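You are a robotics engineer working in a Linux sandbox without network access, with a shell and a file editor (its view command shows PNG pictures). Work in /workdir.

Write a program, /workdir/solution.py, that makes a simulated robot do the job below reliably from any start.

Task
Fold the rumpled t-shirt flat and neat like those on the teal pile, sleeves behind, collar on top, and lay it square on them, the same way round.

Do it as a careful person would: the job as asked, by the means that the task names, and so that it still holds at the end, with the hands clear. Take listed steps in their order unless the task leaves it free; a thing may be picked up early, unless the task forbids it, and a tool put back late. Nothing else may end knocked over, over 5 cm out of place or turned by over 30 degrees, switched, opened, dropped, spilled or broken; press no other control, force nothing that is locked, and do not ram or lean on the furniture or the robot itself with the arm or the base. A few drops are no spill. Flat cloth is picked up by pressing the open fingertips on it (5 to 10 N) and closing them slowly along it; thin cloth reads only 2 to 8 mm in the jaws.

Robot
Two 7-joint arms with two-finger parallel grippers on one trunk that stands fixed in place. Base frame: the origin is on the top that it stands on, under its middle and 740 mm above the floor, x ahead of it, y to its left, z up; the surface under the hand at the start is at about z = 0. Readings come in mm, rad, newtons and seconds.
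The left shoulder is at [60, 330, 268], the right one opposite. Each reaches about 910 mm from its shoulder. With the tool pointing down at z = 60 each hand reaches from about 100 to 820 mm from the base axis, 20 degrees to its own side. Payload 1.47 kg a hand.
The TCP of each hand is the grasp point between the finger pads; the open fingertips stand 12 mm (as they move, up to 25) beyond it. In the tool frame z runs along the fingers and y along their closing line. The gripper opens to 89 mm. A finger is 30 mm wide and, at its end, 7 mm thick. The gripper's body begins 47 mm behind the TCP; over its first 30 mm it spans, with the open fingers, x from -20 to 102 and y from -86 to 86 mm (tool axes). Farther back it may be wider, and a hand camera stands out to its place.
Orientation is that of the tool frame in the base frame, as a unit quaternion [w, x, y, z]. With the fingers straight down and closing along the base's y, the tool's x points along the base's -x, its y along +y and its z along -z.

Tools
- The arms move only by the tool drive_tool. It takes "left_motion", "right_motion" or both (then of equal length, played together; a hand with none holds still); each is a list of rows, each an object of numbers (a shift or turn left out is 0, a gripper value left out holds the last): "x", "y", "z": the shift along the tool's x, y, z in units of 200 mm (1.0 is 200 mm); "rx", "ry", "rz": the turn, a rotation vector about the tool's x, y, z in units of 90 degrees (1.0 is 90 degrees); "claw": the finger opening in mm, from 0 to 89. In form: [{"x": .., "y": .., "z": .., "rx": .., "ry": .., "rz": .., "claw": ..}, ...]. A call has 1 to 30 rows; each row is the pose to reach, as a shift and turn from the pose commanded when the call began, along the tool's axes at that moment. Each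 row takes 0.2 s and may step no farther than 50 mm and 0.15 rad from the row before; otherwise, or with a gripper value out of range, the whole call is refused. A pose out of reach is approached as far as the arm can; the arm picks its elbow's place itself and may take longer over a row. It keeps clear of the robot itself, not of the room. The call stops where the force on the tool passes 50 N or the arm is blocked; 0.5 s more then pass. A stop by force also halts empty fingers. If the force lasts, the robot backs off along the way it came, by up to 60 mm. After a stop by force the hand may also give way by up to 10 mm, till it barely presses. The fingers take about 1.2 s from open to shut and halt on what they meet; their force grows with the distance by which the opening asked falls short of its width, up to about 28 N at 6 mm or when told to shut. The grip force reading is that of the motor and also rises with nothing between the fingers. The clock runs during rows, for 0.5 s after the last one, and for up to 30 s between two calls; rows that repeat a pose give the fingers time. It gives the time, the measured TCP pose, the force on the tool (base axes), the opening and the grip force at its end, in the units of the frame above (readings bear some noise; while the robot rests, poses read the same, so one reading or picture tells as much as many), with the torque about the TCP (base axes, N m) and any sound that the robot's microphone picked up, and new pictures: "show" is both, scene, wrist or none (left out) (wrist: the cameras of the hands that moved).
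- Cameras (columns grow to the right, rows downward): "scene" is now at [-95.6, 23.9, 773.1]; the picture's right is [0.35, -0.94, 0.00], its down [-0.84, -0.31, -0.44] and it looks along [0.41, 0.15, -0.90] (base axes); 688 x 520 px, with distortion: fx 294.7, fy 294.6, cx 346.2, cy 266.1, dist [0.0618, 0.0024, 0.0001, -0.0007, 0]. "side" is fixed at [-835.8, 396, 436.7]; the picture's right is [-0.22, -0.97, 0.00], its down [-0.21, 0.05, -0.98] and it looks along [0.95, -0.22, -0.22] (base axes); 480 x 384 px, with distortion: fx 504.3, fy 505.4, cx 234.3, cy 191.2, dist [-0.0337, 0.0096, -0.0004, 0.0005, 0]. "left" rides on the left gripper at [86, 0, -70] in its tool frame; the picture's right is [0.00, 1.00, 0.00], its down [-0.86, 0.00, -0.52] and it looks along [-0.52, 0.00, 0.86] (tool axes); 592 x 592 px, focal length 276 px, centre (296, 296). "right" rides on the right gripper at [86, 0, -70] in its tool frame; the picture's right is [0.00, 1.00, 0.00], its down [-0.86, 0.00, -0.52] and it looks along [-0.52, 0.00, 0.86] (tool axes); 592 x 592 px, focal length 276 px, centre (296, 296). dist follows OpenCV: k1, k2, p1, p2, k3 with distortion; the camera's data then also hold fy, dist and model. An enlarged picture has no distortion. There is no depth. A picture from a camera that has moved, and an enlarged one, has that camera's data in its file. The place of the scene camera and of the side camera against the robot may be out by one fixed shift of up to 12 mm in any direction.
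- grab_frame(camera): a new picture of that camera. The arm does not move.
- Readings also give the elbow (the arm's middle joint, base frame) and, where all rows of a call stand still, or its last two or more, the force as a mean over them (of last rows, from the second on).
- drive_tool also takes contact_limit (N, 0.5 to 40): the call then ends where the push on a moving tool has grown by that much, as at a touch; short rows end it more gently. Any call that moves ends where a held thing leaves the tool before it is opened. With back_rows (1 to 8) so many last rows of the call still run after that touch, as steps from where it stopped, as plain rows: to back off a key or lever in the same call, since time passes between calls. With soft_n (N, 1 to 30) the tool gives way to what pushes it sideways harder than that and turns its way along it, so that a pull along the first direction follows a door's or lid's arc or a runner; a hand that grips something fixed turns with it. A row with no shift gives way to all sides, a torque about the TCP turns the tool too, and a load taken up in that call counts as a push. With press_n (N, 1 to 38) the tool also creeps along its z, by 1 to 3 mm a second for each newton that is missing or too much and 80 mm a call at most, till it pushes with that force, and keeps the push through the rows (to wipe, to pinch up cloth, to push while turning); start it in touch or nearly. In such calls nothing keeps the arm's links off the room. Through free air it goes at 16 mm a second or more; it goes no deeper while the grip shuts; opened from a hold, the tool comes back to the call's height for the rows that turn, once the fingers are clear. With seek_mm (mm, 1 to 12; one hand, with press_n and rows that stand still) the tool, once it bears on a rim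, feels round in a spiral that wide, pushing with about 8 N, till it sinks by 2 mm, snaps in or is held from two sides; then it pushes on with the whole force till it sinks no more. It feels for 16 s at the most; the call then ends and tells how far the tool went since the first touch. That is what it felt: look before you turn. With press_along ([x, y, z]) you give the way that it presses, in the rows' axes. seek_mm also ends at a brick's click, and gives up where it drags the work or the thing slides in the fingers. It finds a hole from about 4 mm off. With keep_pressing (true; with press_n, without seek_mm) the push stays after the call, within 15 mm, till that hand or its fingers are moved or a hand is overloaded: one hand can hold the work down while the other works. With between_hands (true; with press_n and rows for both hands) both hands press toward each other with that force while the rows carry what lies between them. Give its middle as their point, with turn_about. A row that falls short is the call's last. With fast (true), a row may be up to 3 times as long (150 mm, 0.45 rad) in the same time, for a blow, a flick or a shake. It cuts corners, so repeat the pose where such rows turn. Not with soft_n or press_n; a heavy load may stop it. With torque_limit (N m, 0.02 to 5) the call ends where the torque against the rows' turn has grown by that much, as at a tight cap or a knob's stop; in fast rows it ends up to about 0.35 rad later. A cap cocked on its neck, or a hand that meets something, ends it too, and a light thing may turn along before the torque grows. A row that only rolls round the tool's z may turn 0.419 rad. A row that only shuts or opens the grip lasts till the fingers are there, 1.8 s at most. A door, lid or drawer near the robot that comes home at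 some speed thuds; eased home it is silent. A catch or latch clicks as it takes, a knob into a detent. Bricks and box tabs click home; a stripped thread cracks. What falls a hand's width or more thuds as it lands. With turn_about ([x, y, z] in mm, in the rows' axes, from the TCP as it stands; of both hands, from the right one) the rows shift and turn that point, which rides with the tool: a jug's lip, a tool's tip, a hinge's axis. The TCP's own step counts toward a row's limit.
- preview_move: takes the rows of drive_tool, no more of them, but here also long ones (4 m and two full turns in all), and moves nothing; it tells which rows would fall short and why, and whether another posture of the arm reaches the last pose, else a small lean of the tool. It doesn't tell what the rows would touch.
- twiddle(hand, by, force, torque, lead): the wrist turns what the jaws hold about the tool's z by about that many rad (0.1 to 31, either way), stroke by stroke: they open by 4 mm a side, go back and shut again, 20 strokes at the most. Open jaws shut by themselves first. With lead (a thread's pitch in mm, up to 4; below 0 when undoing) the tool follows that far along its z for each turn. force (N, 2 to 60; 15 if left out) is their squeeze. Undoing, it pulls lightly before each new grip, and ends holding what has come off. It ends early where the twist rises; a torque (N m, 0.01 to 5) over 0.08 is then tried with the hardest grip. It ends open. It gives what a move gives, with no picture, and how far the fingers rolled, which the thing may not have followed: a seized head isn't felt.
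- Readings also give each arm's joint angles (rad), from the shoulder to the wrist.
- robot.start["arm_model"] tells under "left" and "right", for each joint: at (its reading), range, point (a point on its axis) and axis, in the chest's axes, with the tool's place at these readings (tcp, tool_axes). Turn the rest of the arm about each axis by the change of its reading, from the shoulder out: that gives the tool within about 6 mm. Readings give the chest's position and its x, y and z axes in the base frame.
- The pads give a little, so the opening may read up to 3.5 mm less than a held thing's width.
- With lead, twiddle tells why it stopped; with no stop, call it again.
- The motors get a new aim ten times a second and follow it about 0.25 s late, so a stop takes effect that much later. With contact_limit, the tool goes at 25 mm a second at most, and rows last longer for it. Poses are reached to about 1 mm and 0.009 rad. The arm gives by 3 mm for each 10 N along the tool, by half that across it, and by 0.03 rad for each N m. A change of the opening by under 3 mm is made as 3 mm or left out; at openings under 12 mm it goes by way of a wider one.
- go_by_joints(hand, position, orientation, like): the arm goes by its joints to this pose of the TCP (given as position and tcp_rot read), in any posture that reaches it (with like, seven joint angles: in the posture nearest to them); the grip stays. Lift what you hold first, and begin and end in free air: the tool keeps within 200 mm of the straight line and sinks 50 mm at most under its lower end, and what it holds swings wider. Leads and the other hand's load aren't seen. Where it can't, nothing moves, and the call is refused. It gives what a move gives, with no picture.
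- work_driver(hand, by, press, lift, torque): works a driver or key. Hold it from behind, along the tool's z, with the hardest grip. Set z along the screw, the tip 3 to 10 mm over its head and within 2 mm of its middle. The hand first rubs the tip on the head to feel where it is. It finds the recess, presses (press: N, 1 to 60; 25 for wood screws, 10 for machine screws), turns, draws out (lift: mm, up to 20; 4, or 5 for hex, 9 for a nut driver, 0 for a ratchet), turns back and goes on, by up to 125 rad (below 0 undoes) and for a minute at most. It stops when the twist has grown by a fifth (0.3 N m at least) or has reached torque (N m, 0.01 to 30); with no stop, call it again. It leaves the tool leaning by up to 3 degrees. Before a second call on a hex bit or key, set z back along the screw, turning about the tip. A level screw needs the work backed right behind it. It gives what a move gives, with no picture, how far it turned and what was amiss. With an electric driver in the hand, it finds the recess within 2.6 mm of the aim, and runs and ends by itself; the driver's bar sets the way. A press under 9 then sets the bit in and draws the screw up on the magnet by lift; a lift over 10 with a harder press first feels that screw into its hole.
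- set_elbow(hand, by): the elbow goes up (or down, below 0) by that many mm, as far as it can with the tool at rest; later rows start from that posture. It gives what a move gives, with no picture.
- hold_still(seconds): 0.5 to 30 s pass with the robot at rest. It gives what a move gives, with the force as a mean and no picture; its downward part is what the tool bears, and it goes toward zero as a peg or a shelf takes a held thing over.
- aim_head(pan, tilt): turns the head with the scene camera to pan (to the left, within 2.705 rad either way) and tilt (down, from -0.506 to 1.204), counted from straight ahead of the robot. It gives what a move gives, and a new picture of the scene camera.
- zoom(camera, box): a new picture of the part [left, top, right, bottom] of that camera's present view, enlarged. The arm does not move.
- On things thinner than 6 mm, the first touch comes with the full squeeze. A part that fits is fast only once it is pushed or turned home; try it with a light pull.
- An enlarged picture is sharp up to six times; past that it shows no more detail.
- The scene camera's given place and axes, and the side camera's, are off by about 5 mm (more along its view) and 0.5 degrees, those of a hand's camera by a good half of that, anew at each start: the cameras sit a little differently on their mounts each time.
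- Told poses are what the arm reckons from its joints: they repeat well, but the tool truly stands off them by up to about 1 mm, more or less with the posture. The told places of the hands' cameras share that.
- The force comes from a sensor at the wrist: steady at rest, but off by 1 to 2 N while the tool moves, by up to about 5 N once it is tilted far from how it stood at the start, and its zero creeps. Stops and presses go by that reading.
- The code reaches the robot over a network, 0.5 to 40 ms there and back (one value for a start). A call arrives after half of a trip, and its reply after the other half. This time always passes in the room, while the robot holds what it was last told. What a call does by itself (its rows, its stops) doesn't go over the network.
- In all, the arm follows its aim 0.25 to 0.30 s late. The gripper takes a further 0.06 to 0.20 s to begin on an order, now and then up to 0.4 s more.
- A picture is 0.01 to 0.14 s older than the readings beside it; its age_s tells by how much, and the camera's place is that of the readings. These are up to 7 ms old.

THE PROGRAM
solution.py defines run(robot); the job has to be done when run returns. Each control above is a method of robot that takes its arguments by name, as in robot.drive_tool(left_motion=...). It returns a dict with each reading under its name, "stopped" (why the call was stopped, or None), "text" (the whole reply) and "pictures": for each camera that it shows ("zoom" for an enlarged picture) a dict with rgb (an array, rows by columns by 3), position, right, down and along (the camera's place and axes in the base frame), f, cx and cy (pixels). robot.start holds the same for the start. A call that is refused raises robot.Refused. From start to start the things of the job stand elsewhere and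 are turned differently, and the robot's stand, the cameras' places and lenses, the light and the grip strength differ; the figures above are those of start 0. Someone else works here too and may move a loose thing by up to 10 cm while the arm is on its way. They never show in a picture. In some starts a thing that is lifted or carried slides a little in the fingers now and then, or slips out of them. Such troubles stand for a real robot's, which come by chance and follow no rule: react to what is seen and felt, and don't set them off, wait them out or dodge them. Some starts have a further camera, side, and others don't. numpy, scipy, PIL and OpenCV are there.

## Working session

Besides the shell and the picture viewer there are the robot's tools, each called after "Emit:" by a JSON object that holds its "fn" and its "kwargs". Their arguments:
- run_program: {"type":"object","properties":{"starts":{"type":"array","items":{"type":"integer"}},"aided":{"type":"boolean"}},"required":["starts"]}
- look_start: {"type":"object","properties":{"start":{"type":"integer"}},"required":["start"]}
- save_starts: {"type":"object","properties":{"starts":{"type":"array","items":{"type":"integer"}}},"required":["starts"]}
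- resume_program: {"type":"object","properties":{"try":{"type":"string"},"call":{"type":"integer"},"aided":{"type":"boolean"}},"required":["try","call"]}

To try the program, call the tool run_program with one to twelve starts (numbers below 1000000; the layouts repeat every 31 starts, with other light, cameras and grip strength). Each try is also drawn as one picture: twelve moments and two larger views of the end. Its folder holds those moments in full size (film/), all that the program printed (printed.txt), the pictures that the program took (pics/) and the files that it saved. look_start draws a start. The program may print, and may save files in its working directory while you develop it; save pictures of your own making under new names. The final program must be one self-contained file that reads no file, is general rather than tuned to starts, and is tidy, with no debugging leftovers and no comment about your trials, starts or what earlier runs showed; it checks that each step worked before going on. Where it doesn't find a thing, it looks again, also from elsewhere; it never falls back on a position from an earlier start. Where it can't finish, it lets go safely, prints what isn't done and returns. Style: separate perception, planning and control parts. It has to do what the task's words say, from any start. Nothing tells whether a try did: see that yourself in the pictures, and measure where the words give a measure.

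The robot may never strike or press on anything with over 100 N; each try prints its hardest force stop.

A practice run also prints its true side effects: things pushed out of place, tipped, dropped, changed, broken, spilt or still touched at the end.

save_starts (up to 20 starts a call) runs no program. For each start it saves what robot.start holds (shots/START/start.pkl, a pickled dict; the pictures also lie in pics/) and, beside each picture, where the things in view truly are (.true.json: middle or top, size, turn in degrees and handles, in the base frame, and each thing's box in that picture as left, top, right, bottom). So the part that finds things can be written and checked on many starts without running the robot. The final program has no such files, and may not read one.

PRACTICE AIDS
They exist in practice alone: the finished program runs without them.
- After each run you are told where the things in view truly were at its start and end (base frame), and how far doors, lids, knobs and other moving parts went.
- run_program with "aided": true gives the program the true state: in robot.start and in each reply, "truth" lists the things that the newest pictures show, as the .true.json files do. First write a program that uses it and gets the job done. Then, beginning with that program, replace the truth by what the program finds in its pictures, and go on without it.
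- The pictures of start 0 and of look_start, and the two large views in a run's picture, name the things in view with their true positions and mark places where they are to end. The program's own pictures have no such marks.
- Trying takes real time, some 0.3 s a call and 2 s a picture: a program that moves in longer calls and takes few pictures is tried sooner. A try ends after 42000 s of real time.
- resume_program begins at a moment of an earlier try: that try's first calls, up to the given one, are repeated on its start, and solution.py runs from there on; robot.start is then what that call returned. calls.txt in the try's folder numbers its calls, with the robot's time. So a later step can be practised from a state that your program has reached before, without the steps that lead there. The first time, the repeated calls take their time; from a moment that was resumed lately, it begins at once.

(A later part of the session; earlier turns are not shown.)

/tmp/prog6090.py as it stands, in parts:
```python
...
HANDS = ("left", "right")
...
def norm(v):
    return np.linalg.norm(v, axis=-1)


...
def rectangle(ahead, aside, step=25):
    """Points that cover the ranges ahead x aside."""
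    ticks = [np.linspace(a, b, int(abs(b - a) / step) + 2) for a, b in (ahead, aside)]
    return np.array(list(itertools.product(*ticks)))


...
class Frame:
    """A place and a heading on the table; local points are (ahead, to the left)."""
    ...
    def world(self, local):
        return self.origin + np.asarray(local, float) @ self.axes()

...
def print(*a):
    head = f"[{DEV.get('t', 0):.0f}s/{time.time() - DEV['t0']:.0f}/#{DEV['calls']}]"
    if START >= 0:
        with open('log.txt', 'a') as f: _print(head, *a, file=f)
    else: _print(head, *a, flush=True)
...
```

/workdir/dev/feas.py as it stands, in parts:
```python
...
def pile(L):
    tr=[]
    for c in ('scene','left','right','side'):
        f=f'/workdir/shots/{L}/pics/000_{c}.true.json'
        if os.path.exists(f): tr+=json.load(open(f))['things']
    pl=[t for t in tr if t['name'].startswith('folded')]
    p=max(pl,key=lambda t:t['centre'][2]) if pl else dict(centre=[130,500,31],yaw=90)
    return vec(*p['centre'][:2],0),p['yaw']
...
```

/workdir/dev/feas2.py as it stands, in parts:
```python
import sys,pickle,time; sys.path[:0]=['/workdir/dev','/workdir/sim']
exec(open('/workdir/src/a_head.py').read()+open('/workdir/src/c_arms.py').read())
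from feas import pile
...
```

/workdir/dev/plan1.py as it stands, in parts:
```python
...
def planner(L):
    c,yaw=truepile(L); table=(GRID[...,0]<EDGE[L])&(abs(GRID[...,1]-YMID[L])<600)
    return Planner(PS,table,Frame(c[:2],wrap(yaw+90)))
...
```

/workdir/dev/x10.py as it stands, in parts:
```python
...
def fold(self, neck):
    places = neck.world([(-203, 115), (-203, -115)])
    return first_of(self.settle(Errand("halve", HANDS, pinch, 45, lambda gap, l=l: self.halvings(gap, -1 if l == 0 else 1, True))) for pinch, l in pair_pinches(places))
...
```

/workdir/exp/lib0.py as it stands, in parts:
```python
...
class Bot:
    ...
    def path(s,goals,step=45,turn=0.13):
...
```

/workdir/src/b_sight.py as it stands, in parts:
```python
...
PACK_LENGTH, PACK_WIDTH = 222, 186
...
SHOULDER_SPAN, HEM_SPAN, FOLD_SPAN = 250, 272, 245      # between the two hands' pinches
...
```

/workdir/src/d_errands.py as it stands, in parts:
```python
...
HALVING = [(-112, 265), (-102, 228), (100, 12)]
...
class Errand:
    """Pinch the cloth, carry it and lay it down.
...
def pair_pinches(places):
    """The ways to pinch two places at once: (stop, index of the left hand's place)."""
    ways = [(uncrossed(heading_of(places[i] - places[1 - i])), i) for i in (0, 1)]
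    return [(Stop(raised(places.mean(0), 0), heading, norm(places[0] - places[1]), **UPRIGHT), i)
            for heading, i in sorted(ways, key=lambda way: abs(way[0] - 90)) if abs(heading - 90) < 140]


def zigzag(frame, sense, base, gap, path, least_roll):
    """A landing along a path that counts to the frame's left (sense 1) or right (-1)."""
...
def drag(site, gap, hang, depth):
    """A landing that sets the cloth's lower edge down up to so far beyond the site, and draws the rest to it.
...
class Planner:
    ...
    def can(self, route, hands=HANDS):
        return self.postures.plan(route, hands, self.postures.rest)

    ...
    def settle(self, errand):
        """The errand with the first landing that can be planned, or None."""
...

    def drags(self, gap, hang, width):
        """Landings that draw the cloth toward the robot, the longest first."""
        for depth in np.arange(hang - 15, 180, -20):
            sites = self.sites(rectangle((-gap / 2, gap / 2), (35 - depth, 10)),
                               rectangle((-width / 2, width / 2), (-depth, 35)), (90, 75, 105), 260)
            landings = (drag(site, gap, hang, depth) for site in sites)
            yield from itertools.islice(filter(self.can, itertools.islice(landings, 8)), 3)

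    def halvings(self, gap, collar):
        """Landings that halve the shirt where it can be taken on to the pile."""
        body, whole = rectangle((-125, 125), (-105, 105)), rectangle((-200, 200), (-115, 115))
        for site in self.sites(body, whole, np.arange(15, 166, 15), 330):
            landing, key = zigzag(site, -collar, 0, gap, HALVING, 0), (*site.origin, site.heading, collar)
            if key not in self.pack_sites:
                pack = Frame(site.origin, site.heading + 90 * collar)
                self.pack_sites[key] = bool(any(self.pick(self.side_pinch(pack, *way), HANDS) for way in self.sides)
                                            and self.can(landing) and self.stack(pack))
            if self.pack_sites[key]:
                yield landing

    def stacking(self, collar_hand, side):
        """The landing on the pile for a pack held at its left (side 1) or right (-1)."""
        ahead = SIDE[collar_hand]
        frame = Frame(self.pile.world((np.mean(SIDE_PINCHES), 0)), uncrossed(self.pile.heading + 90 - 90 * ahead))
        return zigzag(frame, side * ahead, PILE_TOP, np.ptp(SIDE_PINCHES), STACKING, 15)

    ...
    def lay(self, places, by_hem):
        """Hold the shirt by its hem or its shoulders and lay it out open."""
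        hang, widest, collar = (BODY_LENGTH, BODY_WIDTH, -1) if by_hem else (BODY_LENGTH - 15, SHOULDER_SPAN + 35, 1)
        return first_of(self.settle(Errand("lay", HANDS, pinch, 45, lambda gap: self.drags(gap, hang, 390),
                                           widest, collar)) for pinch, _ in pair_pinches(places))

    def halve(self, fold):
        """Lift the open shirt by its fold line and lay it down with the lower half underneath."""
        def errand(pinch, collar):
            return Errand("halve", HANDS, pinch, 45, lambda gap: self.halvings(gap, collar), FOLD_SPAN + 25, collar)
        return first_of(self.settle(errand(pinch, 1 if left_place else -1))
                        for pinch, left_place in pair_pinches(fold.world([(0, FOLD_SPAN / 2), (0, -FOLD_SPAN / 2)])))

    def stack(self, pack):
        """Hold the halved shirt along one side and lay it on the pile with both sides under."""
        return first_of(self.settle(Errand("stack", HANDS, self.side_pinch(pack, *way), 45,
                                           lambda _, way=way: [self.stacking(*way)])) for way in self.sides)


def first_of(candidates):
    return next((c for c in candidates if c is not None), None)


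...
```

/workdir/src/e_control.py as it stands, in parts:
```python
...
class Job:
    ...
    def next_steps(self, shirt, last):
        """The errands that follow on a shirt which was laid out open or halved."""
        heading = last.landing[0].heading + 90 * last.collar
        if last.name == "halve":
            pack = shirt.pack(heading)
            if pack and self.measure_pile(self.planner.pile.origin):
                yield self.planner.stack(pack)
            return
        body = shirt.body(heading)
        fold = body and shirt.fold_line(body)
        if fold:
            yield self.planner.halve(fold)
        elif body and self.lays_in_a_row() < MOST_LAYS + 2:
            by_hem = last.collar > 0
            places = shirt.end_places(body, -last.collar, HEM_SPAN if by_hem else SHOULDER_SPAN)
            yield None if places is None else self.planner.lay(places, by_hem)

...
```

```bash
cd /workdir; python - <<'EOF'
def sub(f,a,b):
    s=open(f).read(); assert s.count(a)==1,(f,a,s.count(a)); open(f,'w').write(s.replace(a,b))
B,C,D,E=('src/b_sight.py','src/c_arms.py','src/d_errands.py','src/e_control.py')
s=open(D).read()
a=s.index("    def drags(self"); b=s.index("    def stacking(")
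s=s[:a]+'''    def drags(self, gap, hang, width):
        """Landings that draw the cloth toward the robot, the long and handy ones first."""
        found = []
        for depth in np.arange(hang - 15, 180, -20):
            sites = self.sites(rectangle((-gap / 2, gap / 2), (35 - depth, 10)),
                               rectangle((-width / 2, width / 2), (-depth, 35)), (90, 75, 105), 260)
            found += [(abs(site.origin[1]) + 2 * abs(site.heading - 90) - 3 * depth, drag(site, gap, hang, depth))
                      for site in itertools.islice(sites, 5)]
        return filter(self.can, (landing for _, landing in sorted(found, key=lambda f: f[0])))

    def halvings(self, gap, collar, onward):
        """Landings that halve the shirt where the onward errand can take it up."""
        body, whole = rectangle((-125, 125), (-105, 105)), rectangle((-200, 200), (-115, 115))
        headings = np.arange(15, 166, 15) if onward == self.stack else (0, 15, 30, 150, 165, 180)
        for site in itertools.islice(self.sites(body, whole, headings, 330), 45):
            landing, key = zigzag(site, -collar, 0, gap, HALVING, 0), (*site.origin, site.heading, collar, onward)
            if key not in self.pack_sites:
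                pack = Frame(site.origin, site.heading + 90 * collar)
                self.pack_sites[key] = bool(self.can(landing) and onward(pack))
            if self.pack_sites[key]:
                yield landing

'''+s[b:]
a=s.index("    def halve(self"); b=s.index("    def stack(self")
s=s[:a]+'''    def halve(self, fold, onward):
        """Lift the open shirt by its fold line and lay it down with the lower half underneath."""
        def errand(pinch, collar):
            return Errand("halve", HANDS, pinch, 45, lambda gap: self.halvings(gap, collar, onward),
                          FOLD_SPAN + 25, collar)
        return first_of(self.settle(errand(pinch, 1 if left_place else -1))
                        for pinch, left_place in pair_pinches(fold.world([(0, FOLD_SPAN / 2), (0, -FOLD_SPAN / 2)])))

    def turn(self, pack):
        """Lift the halved shirt by its fold and lay it down so that it can be stacked."""
        return self.halve(Frame(pack.world((14 - PACK_LENGTH / 2, 0)), pack.heading), self.stack)

'''+s[b:]
open(D,'w').write(s)
sub(E,'''                yield self.planner.stack(pack)
''','''                yield self.planner.stack(pack) or self.planner.turn(pack)
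''')
sub(E,'''            yield self.planner.halve(fold)
''','''            yield self.planner.halve(fold, self.planner.stack) or self.planner.halve(fold, self.planner.turn)
''')
EOF
cat > dev/cover.py <<'EOF'
import sys; sys.path.insert(0,'/workdir/dev'); from plan1 import *
def mid(e): return Frame((e.landing[0].centre[:2]*100+e.landing[-3].centre[:2]*112)/212,e.landing[0].heading+90*e.collar)
def show(e): return e and f"{mid(e).origin.round()} {e.landing[0].heading:.0f}"
for L in (range(int(sys.argv[1]),31,2) if len(sys.argv)==2 else map(int,sys.argv[2:])):
    P=planner(L); out=[]
    if not P.sides: print(L,'no sides'); continue
    t=time.time(); l=next(P.drags(275,412,390),None); site=Frame(l[2].centre[:2],l[2].heading); depth=norm(l[0].centre[:2]-site.origin)
    out.append(f"drag {site.origin.round()} {site.heading} d{depth:.0f} {time.time()-t:.0f}s")
    far=site.world([(125,35-depth),(-125,35-depth)]); out.append('flip '+str(bool(P.lay(far,False))))
    for c in(-1,1):
        t=time.time(); d=min(depth+100,397)-20; fold=Frame(site.world((0,-d+205)),site.heading+90*c)
        e=P.halve(fold,P.stack); txt='direct'
        if not e:
            e=P.halve(fold,P.turn); txt='TURN'
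        out.append(f"{txt} {show(e)} {time.time()-t:.0f}s")
    print(L,EDGE[L],P.pile.origin.round(),round(P.pile.heading),' | '.join(out),flush=True)
EOF
(timeout 575 python dev/cover.py 0 > /tmp/c0.txt 2>&1 &  timeout 575 python dev/cover.py 1 > /tmp/c1.txt 2>&1; wait); sort -n /tmp/c0.txt /tmp/c1.txt
```

```text
0 650 [239. -53.] 6 drag [178. 285.] 90 d397 1s | flip True | direct [368. 304.] 90 3s | TURN [349. 206.] 180 45s
1 650 [ 290. -231.] 2 drag [178.  88.] 90 d397 1s | flip True | direct [330. 108.] 90 2s | direct [330.  88.] 150 18s
2 500 [318. 348.] -180 drag [178.  10.] 90 d337 1s | flip True | direct [330. -10.] 45 16s | direct [330.  10.] 90 2s
3 450 [270. 149.] -172 drag [ 178. -186.] 90 d297 1s | flip True | TURN None 28s | direct [ 330. -206.] 90 2s
4 450 [285. 296.] 174 drag [178. -29.] 90 d297 1s | flip True | TURN None 42s | direct [330. -49.] 90 2s
5 450 [205. 143.] 167 drag [ 178. -206.] 90 d297 1s | flip True | TURN None 31s | direct [ 330. -226.] 90 1s
6 450 [206. 101.] -159 drag [ 178. -245.] 90 d297 1s | flip True | direct [ 273. -147.] 30 11s | direct [ 330. -245.] 90 1s
7 650 [ 268. -238.] 19 drag [159.  69.] 105 d397 1s | flip True | direct [330. 128.] 105 3s | direct [368.  29.] 150 35s
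8 500 [229.  81.] 155 drag [ 178. -285.] 90 d337 1s | flip True | direct [ 330. -206.] 165 16s | direct [ 330. -304.] 90 2s
9 500 [202.  82.] 174 drag [ 178. -245.] 90 d337 1s | flip True | TURN [ 330. -186.] 30 20s | direct [ 330. -265.] 90 1s
10 500 [185. 136.] -177 drag [ 178. -186.] 90 d337 1s | flip True | direct [ 330. -167.] 30 16s | direct [ 330. -206.] 90 2s
11 no sides
12 450 [249. 135.] 152 drag [ 178. -226.] 90 d297 1s | flip True | TURN None 30s | direct [ 330. -245.] 90 1s
13 500 [264. 410.] -162 drag [178.  10.] 90 d337 1s | flip True | direct [330. -10.] 45 24s | direct [330.  10.] 90 2s
14 450 [226.  59.] 159 drag [ 178. -304.] 90 d297 1s | flip True | TURN None 18s | direct [ 330. -304.] 90 2s
15 500 [229.  46.] -156 drag [ 178. -304.] 90 d337 1s | flip True | direct [ 330. -304.] 90 3s | direct [ 330. -206.] 30 4s
16 500 [259. 118.] -150 drag [ 178. -245.] 90 d337 1s | flip True | direct [ 330. -128.] 30 1s | direct [ 330. -128.] 30 1s
17 500 [283. 148.] 158 drag [ 178. -206.] 90 d337 1s | flip True | direct [ 330. -186.] 30 6s | direct [ 330. -226.] 90 2s
18 450 [231. 139.] 164 drag [ 178. -206.] 90 d297 1s | flip True | TURN None 25s | direct [ 330. -226.] 90 1s
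19 650 [ 275. -250.] 6 drag [178.  88.] 90 d397 1s | flip True | direct [330. 108.] 90 2s | direct [330.  69.] 150 16s
20 no sides
21 480 [225. 112.] -177 drag [ 178. -206.] 90 d317 1s | flip True | direct [ 330. -186.] 15 12s | direct [ 330. -226.] 90 2s
22 450 [285. 154.] 178 drag [ 178. -167.] 90 d297 1s | flip True | TURN None 23s | direct [ 330. -186.] 90 2s
23 500 [226.  33.] 176 drag [ 178. -304.] 90 d337 1s | flip True | TURN [ 330. -226.] 15 22s | direct [ 330. -304.] 90 1s
24 500 [205. 105.] 170 drag [ 178. -245.] 90 d337 1s | flip True | TURN [ 330. -167.] 30 24s | direct [ 330. -245.] 90 1s
25 500 [272. 210.] -150 drag [ 178. -167.] 90 d337 1s | flip True | direct [330. -69.] 30 3s | direct [ 330. -147.] 105 1s
26 650 [ 242. -106.] 5 drag [178. 226.] 90 d397 1s | flip True | direct [330. 245.] 75 2s | TURN [330. 186.] 150 35s
27 500 [248.  76.] 153 drag [ 178. -285.] 90 d337 1s | flip True | direct [ 330. -206.] 165 14s | direct [ 330. -304.] 90 1s
28 500 [328. 222.] 179 drag [ 178. -108.] 90 d337 1s | flip True | direct [ 330. -108.] 30 12s | direct [ 330. -108.] 90 1s
29 500 [240. 135.] -167 drag [ 178. -206.] 90 d337 1s | flip True | direct [ 330. -128.] 30 4s | direct [ 330. -206.] 90 2s
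30 no sides
```

```bash
cd /workdir; ls; ls dev src tools runs | head -150; wc -l src/*.py dev/overlay.py dev/x11.py dev/model.py
```

```text
build.sh
cmd
dev
exp
old
pics
runs
shots
sim
solution.py
src
start0
tools
view
dev:
__pycache__
an1.py
an2.py
an3.py
arm.py
cal1.py
cal2.py
cover.py
feas.py
feas2.py
final.py
log.sh
looks.py
model.py
overlay.py
plan1.py
runmock.py
states.py
whyfail.py
x10.py
x11.py
x12.py

runs:
002_start1
004_start7
005_start2
005_start4
005_start7
006_start7
007_start1
007_start104
007_start106
007_start11
007_start13
007_start2
007_start33
007_start42
007_start44
007_start7
007_start73
007_start75
008_start1
008_start11
008_start13
008_start19
008_start30
008_start38
008_start42
008_start44
008_start61
008_start7
008_start73
008_start75
009_start1
009_start11
009_start126
009_start13
009_start2
009_start20
009_start30
009_start33
009_start5
009_start64
009_start7
009_start95
010_start0
010_start1
010_start12
010_start13
010_start2
010_start22
010_start25
010_start28
010_start29
010_start3
010_start4
010_start7
011_start1
011_start10
011_start12
011_start16
011_start2
011_start22
011_start25
011_start26
011_start29
011_start3
011_start4
011_start7
012_start0
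012_start1
012_start10
012_start11
012_start2
012_start3
012_start4
012_start5
012_start6
012_start7
012_start8
012_start9

src:
a_head.py
b_sight.py
c_arms.py
d_errands.py
e_control.py

tools:
__pycache__
dry.py
geo.py
mont.py
   79 src/a_head.py
  350 src/b_sight.py
  375 src/c_arms.py
  255 src/d_errands.py
  346 src/e_control.py
  101 dev/overlay.py
   31 dev/x11.py
    2 dev/model.py
 1539 total
```

```bash
cd /workdir; cat src/a_head.py src/b_sight.py
```

```text
"""Fold a rumpled t-shirt and lay it on the pile of folded ones.

The shirt is opened out by hanging it from its corners till its shoulders can be
pinched.  Held by them it is laid down folded in half, front up.  Both hands then
pinch it along one side's fold line and lay it on the pile in a zigzag, which tucks
both sides and sleeves underneath.  A look after every step decides the next one.

Lengths are in mm and angles in degrees (joint angles in rad), in the base frame.
"""
import itertools
from dataclasses import dataclass, replace

import cv2
import numpy as np
from scipy import ndimage
from scipy.spatial import cKDTree
from scipy.spatial.transform import Rotation

HANDS = ("left", "right")
OTHER = {"left": "right", "right": "left"}
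SIDE = {"left": 1, "right": -1}


# ======================================================================= geometry

def vec(*values):
    return np.array(values, float)


def norm(v):
    return np.linalg.norm(v, axis=-1)


def unit(v):
    v = np.asarray(v, float)
    return v / np.maximum(norm(v), 1e-9)[..., None]


def toward(heading):
    return vec(np.cos(np.radians(heading)), np.sin(np.radians(heading)))


def heading_of(v):
    v = np.asarray(v)
    return np.degrees(np.arctan2(v[..., 1], v[..., 0]))


def wrap(angle):
    return (angle + 180) % 360 - 180


def raised(points, z):
    """The same places on the table, at height z."""
    points = np.asarray(points, float)[..., :2]
    return np.concatenate([points, np.full(points.shape[:-1] + (1,), float(z))], -1)


def rectangle(ahead, aside, step=25):
    """Points that cover the ranges ahead x aside."""
    ticks = [np.linspace(a, b, int(abs(b - a) / step) + 2) for a, b in (ahead, aside)]
    return np.array(list(itertools.product(*ticks)))


@dataclass
class Frame:
    """A place and a heading on the table; local points are (ahead, to the left)."""
    origin: np.ndarray
    heading: float

    def axes(self):
        return np.array([toward(self.heading), toward(self.heading + 90)])

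    def world(self, local):
        return self.origin + np.asarray(local, float) @ self.axes()

    def local(self, points):
        return (np.asarray(points)[..., :2] - self.origin) @ self.axes().T


# ===================================================================== the garment

# A folded shirt's own frame has its origin in the middle, and the collar ahead.
PACK_LENGTH, PACK_WIDTH = 222, 186
PILE_TOP = 42
PILE_OUTLINE = [(95, 0), (98, 28), (105, 48), (95, 59), (84, 87), (-97, 82), (-108, 68), (-110, 0)]
PILE_PRINT = vec(-26, 0)

# Half of the open shirt's upper edge, from the middle of the collar.
NECK_OUTLINE = [(0, 0), (3, 30), (12, 52), (0, 64), (-27, 140)]
BODY_WIDTH, BODY_LENGTH, SLEEVE_SPAN = 320, 412, 526
SHOULDER_SPAN, HEM_SPAN, FOLD_SPAN = 250, 272, 245      # between the two hands' pinches
PRINT_RADIUS, PRINT_TO_FOLD = 28, 76


# ====================================================================== perception

CELL = 2                # size of a cell in the maps of the table
MAP_CORNER = vec(-100, -900)
GRID = MAP_CORNER + CELL * np.moveaxis(np.indices((400, 900)), 0, -1)
NUDGES = np.array(list(itertools.product((0, -1, 1), (0, -1, 1), (0, -0.6, 0.6))))


def pixels(picture, points):
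    """Where points of the base frame show in a picture."""
    rays = points - picture["position"]
    depth = np.maximum(rays @ picture["along"], 1)
    return np.stack([picture["f"] * (rays @ picture[axis]) / depth + picture[centre] - 0.5
                     for axis, centre in (("right", "cx"), ("down", "cy"))], -1)


def sample(layer, points):
    """The values of a map at places on the table."""
    cells = np.round((np.asarray(points) - MAP_CORNER) / CELL).astype(int)
    return layer[tuple(np.clip(cells[..., i], 0, layer.shape[i] - 1) for i in (0, 1))]


def hull_mask(points):
    """The cells within the convex hull of the points."""
    cells = np.round((points - MAP_CORNER) / CELL).astype(np.int32)[:, ::-1].copy()
    return cv2.fillConvexPoly(np.zeros(GRID.shape[:2], np.uint8), cv2.convexHull(cells), 1) > 0


def depth_inside(mask):
    """How far each cell lies inside the mask."""
    return CELL * cv2.distanceTransform(mask.astype(np.uint8), cv2.DIST_L2, 5)


def blobs(mask, least_area):
    """The connected parts of a mask, largest first."""
    count, labels, stats, _ = cv2.connectedComponentsWithStats(mask.astype(np.uint8))
    areas = stats[:, cv2.CC_STAT_AREA]
    return [labels == i for i in sorted(range(1, count), key=lambda i: -areas[i]) if areas[i] >= least_area]


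def straight_line(points, least_length):
    """The line through most of the points as a frame, or None if they cover too little of it."""
    if len(points) < 20:
        return None
    pairs = itertools.combinations(points[np.linspace(0, len(points) - 1, 12).astype(int)], 2)
    on = max((np.abs(Frame(a, heading_of(b - a)).local(points)[:, 1]) < 4 for a, b in pairs), key=np.sum)
    middle = points[on].mean(0)
    line = Frame(middle, heading_of(np.linalg.svd(points[on] - middle, full_matrices=False)[2][0]))
    covered = 10 * len(np.unique(line.local(points[on])[:, 0] // 10))
    return line if covered >= least_length else None


def sort_colours(rgb):
    """Masks of the cloth, the wooden top and the print on the cloth."""
    smooth = cv2.GaussianBlur(np.ascontiguousarray(rgb), (0, 0), 0.7).astype(np.float32)
    chroma = smooth / (smooth.sum(2, keepdims=True) + 12)
    r, g, b = chroma.transpose(2, 0, 1)
    teal = (np.minimum(g, 1.15 * b) - r > 0.11) & (g > 0.72 * b)
    teal = ndimage.binary_dilation(ndimage.binary_opening(teal), iterations=2, mask=g > r + 0.02)
    wood = (r - b > 0.13) & (r - g > 0.03)
    if wood.any():
        wood &= g - b < np.median((g - b)[wood]) + 0.055
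    ink = np.zeros_like(teal)
    for hole in blobs(ndimage.binary_fill_holes(teal) & ~teal, 1):
        if wood[hole].mean() < 0.5:
            ink |= hole
    return teal | ink, wood & ~ink, ink & (r > b + 0.1)


def colours_at(picture, points):
    """The masks of sort_colours at a grid of points in the base frame."""
    places = pixels(picture, points).astype(np.float32)
    return [cv2.remap(mask.astype(np.float32), places, None, cv2.INTER_LINEAR) > 0.5
            for mask in sort_colours(picture["rgb"])]


def pile_points(pile, margin):
    half = vec(PACK_LENGTH, PACK_WIDTH) / 2 + margin
    return pile.world(rectangle((-half[0], half[0]), (-half[1], half[1]), 10))


class View:
    """What pictures show on a level plane, as maps; a known pile is blanked out."""

    def __init__(self, pictures, height, pile=None):
        self.cloth, self.wood, self.ink = (np.zeros(GRID.shape[:2], bool) for _ in range(3))
        for picture in pictures:
            cloth, wood, ink = colours_at(picture, raised(GRID, height))
            if pile is not None:
                eye, foot = np.array(picture["position"]), pile_points(pile, 10)
                top = eye[:2] + (foot - eye[:2]) * (eye[2] - height) / (eye[2] - PILE_TOP)
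                cloth &= ~hull_mask(np.r_[foot, top])
            self.cloth |= cloth
            self.wood |= wood
            self.ink |= ink & cloth
        self.cloth &= ~self.wood

    def prints(self):
        """The cells of each print in view."""
        return [GRID[blob] for blob in blobs(self.ink, 800 / CELL ** 2)]

    def bare(self, points):
        """Whether the wood shows at places that ought to be covered."""
        return len(points) > 0 and sample(self.wood, points).mean() > 0.04


class Outline:
    """The edge of cloth regions, as far as it stands against the wood."""

    def __init__(self, regions, wood):
        points, normals, bearings = [], [], []
        for region in regions:
            contour = max(cv2.findContours(region.astype(np.uint8), cv2.RETR_EXTERNAL,
                                           cv2.CHAIN_APPROX_NONE)[0], key=len)
            edge = ndimage.gaussian_filter1d(MAP_CORNER + CELL * contour[:, 0, ::-1], 1, 0, mode="wrap")
            near, far = (unit(np.roll(edge, k, 0) - np.roll(edge, -k, 0)) @ [[0, 1], [-1, 0]] for k in (3, 22))
            outward = 1 if sample(region, edge + 5 * near).mean() < 0.5 else -1
            points.append(edge + outward * near * CELL / 2)
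            normals.append(outward * near)
            bearings.append(heading_of(outward * far))
        self.points, self.normals, self.bearings = map(np.concatenate, (points, normals, bearings))
        self.seen = sample(depth_inside(~wood), self.points) < 14

    def seeds(self):
        """Frames all along the edge, heading outward."""
        return np.c_[self.points, self.bearings][::2]

    def fit(self, half_shape, seeds):
        """The frame in which a symmetric shape lies best on the edge, and its misfit."""
        corners = np.array(half_shape, float)
        sides = [(np.linspace(a, b, int(norm(b - a) / 7) + 2)[1:], unit(b - a) @ [[0, -1], [1, 0]])
                 for a, b in zip(corners, corners[1:])]
        shape = np.concatenate([np.c_[run, np.tile(normal, (len(run), 1))] for run, normal in sides])
        shape = np.r_[shape, shape * (1, -1, 1, -1)]
        spots, normals = shape[:, 0] + 1j * shape[:, 1], shape[:, 2] + 1j * shape[:, 3]
        tree = cKDTree(np.c_[self.points, 10 * self.normals])

        def misfit(poses):
            turn = np.exp(1j * np.radians(poses[..., 2:]))
            at, facing = poses[..., :1] + 1j * poses[..., 1:2] + turn * spots, 10 * turn * normals
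            apart = tree.query(np.stack([at.real, at.imag, facing.real, facing.imag], -1),
                               distance_upper_bound=20)[0]
            return np.minimum(apart, 20).mean(-1)

        poses = seeds[np.argsort(misfit(seeds))[:10]]
        for step in (6, 6, 4, 4, 2, 2, 1, 1, 0.5):
            tries = poses[:, None] + step * NUDGES
            poses = tries[np.arange(len(poses)), misfit(tries).argmin(1)]
        best = poses[misfit(poses).argmin()]
        return Frame(best[:2], wrap(best[2])), misfit(best)

    def nearest(self, place):
        return self.points[norm(self.points - place).argmin()]

    def facing(self, heading):
        """The points at which the edge faces this way."""
        return self.points[self.normals @ toward(heading) > 0.85]


def find_table(view):
    """The cells of the wooden top."""
    wood = ndimage.binary_opening(view.wood, iterations=4)
    parts = blobs(wood | ndimage.binary_dilation(view.cloth, iterations=4), 1)
    return hull_mask(GRID[parts[0] & wood]) if parts and (parts[0] & wood).any() else None


def find_pile(pictures, height=PILE_TOP - 5):
    """The frame of the pile's top shirt, told by its print and its outline, or None."""
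    view = View(pictures, height)
    regions, found = blobs(view.cloth, 8000 / CELL ** 2), []
    for middle in [cells.mean(0) for cells in view.prints() if regions]:
        seeds = np.array([(*(middle - PILE_PRINT[0] * toward(h)), h) for h in range(0, 360, 6)])
        frame, misfit = Outline(regions, view.wood).fit(PILE_OUTLINE, seeds)
        if misfit < 11 and norm(frame.local(middle) - PILE_PRINT) < 20:
            found.append((misfit, frame))
    return min(found, key=lambda f: f[0])[1] if found else None


class Shirt:
    """The loose shirt as it lies on the table."""

    def __init__(self, view, region, table):
        self.view, self.region, self.table, self.cells = view, region, table, GRID[region]
        self.outline = Outline([region], view.wood)
        self.middle = (self.cells.min(0) + self.cells.max(0)) / 2
        self.core = GRID[depth_inside(region) > 20]

    @classmethod
    def find(cls, pictures, table, pile):
        view = View(pictures, 4, pile)
        regions = [r for r in blobs(view.cloth, 4000 / CELL ** 2) if table[r].mean() > 0.3]
        return cls(view, regions[0], table) if regions else None

    def inward(self, point, depth):
        """A place so far inside the edge point, and the heading in which that sticks out."""
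        out = unit(point - self.cells[norm(self.cells - point) < 45].mean(0))
        return point - depth * out, heading_of(out)

    def hidden(self):
        """The points of the outline that lie on the table and were not seen against it."""
        return self.outline.points[~self.outline.seen & (sample(depth_inside(self.table), self.outline.points) > 15)]

    def covers(self, frame, ahead, aside):
        return sample(self.region, frame.world(rectangle(ahead, aside, 10))).mean() > 0.96

    def corners(self):
        """Where along the outline parts stick out, the most pointed first."""
        edge, found = self.outline.points, []
        bulk = cKDTree(self.cells[::4]).query_ball_point(edge, 45, return_length=True) * 4 * CELL ** 2
        for i in np.argsort(bulk):
            if bulk[i] < 2500 and all(norm(edge[i] - edge[k]) > 60 for k in found):
                found.append(i)
        return found

    def tips(self):
        """Places to hang the shirt from, the pointed and outlying ones first."""
        edge, tips = self.outline.points[self.outline.seen], []
        bulk = cKDTree(self.cells[::4]).query_ball_point(edge, 45, return_length=True) * 4 * CELL ** 2
        for point in edge[np.argsort(bulk / 20 - norm(edge - self.cells.mean(0)))]:
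            if all(norm(point - other) > 70 for other in tips):
                tips.append(point)
        return tips[:6]

    def ends(self):
        """The two places on the edge that lie farthest apart."""
        edge = self.outline.points[::2]
        apart = norm(edge[:, None] - edge)
        return edge[list(np.unravel_index(apart.argmax(), apart.shape))]

    def shoulders(self):
        """Where to pinch the shoulders, if the collar's shape shows in the outline."""
        neck, misfit = self.outline.fit(NECK_OUTLINE, self.outline.seeds())
        if misfit > 4.2 or not self.covers(neck, (-90, -45), (-90, 90)):
            return None
        ahead = np.interp(SHOULDER_SPAN / 2, *np.array(NECK_OUTLINE).T[::-1])
        edges = [self.outline.nearest(neck.world((ahead, side * SHOULDER_SPAN / 2))) for side in (1, -1)]
        return np.array(edges) - 14 * toward(neck.heading)

    def hem(self):
        """Where to pinch the hem: a straight edge that leaves a long one at a square corner."""
        edge, ends, found = self.outline.points, self.ends(), []
        for a, b in itertools.permutations(self.corners(), 2):
            length = norm(edge[a] - edge[b])
            if not 185 < length < BODY_WIDTH + 10:
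                continue
            way = 1 if (b - a) % len(edge) < len(edge) / 2 else -1
            run = edge[(a + way * np.arange(way * (b - a) % len(edge))) % len(edge)]
            back = edge[(a - way * np.arange(5, 90)) % len(edge)]
            line = straight_line(run[norm(run - edge[a]) < 0.66 * length], 0.45 * length)
            side = straight_line(back, 120)
            if line is None or side is None:
                continue
            aslant = abs(wrap(2 * (line.heading - side.heading) - 180)) / 2
            dents = line.local(run[8:])[:, 1] * np.sign(line.local(side.origin)[1])
            if aslant < 28 and -56 < dents.min() and dents.max() < 16:
                doubt = aslant + 2 * dents.max() - dents.min() / 3 + 15 * (norm(ends - edge[b]).min() > 35)
                square = edge[a] + 20 * unit(line.origin - edge[a]) + 11 * unit(side.origin - edge[a])
                found.append((doubt, [square, self.inward(edge[b], 24)[0]]))
        return np.array(min(found, key=lambda f: f[0])[1]) if found else None

    def body(self, heading):
        """The frame on the middle line of a shirt that lies open with its collar about this way."""
        guess, sides = Frame(self.cells.mean(0), heading), []
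        for side in (1, -1):
            points = self.outline.facing(heading + 90 * side)
            sides.append(straight_line(points[np.abs(guess.local(points)[:, 1] - side * 155) < 40], 70))
        if not all(sides):
            return None
        turns = [wrap(2 * (line.heading - heading)) / 2 for line in sides]
        body = Frame((sides[0].origin + sides[1].origin) / 2, heading + np.mean(turns))
        width = body.local(sides[0].origin)[1] - body.local(sides[1].origin)[1]
        return body if abs(turns[0] - turns[1]) < 20 and -45 < width - BODY_WIDTH < 20 else None

    def print_in(self, frame):
        """The print's middle in a frame that heads to the collar, told by its lower rim."""
        for cells in map(frame.local, self.view.prints()):
            rim = np.percentile(cells[:, 0], 1)
            return vec(rim + PRINT_RADIUS, np.median(cells[cells[:, 0] < rim + PRINT_RADIUS, 1]))
        return None

    def fold_line(self, body):
        """The frame on the line about which to halve the open shirt, if its front is up."""
        middle = self.print_in(body)
        if middle is None or abs(middle[1]) > 30:
            return None
        fold = Frame(body.world((middle[0] - PRINT_TO_FOLD, middle[1] / 2)), body.heading)
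        return fold if self.covers(fold, (-30, 50), (-130, 130)) else None

    def end_places(self, body, end, span):
        """Where to pinch the open shirt at its collar end (1) or its hem (-1)."""
        cells, places = body.local(GRID[self.region & self.table]), []
        for aside in (span / 2, -span / 2):
            strip = cells[np.abs(cells[:, 1] - aside) < 4, 0]
            if not len(strip):
                return None
            places.append((end * ((end * strip).max() - 15), aside))
        return body.world(places)

    def pack(self, heading):
        """The frame of the shirt if it lies neatly halved, front up, with its collar about this way."""
        fold = straight_line(self.outline.facing(heading + 180), 170)
        if fold is None:
            return None
        frame = Frame(fold.origin, heading + wrap(2 * (fold.heading - 90 - heading)) / 2)
        middle, cells = self.print_in(frame), frame.local(self.cells)
        if middle is None:
            return None
        length = cells[np.abs(cells[:, 1] - middle[1]) < 70, 0].max()
        pack = Frame(frame.world((length / 2, middle[1])), frame.heading)
        neat = abs(length - PACK_LENGTH) < 22 and abs(middle[0] - length / 2 - PILE_PRINT[0]) < 22
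        return pack if neat and self.covers(pack, (-90, 60), (-135, 135)) else None


def hanging(picture, left, right):
    """How far the shirt hangs down between two points, and whether it shows its whole back."""
    across, down = np.meshgrid(np.linspace(0.1, 0.9, 50), np.arange(30, BODY_LENGTH + 15, 4))
    cloth, _, ink = colours_at(picture, left + across[..., None] * (right - left) - down[..., None] * vec(0, 0, 1))
    length = max(down[cloth.mean(1) > 0.2, 0], default=BODY_LENGTH)
    return max(length, 300), cloth[down < 325].mean() > 0.97 and ink.sum() < 20


def stack_faults(pictures, pile):
    """What is wrong with the shirt that lies on the pile, in words."""
    view = View(pictures, PILE_TOP + 10)
    regions = [r for r in blobs(view.cloth, 8000 / CELL ** 2) if sample(r, pile.origin)]
    if not regions:
        return ["it is not to be seen"]
    faults = []
    if (np.abs(pile.local(GRID[regions[0]])).max(0) > vec(PACK_LENGTH, PACK_WIDTH) / 2 + 18).any():
        faults.append("it sticks out over the pile")
    if not any(norm(pile.local(middle) - PILE_PRINT) < 20 for middle in [cells.mean(0) for cells in view.prints()]):
        faults.append("its front is not on top in the middle")
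    return faults
```

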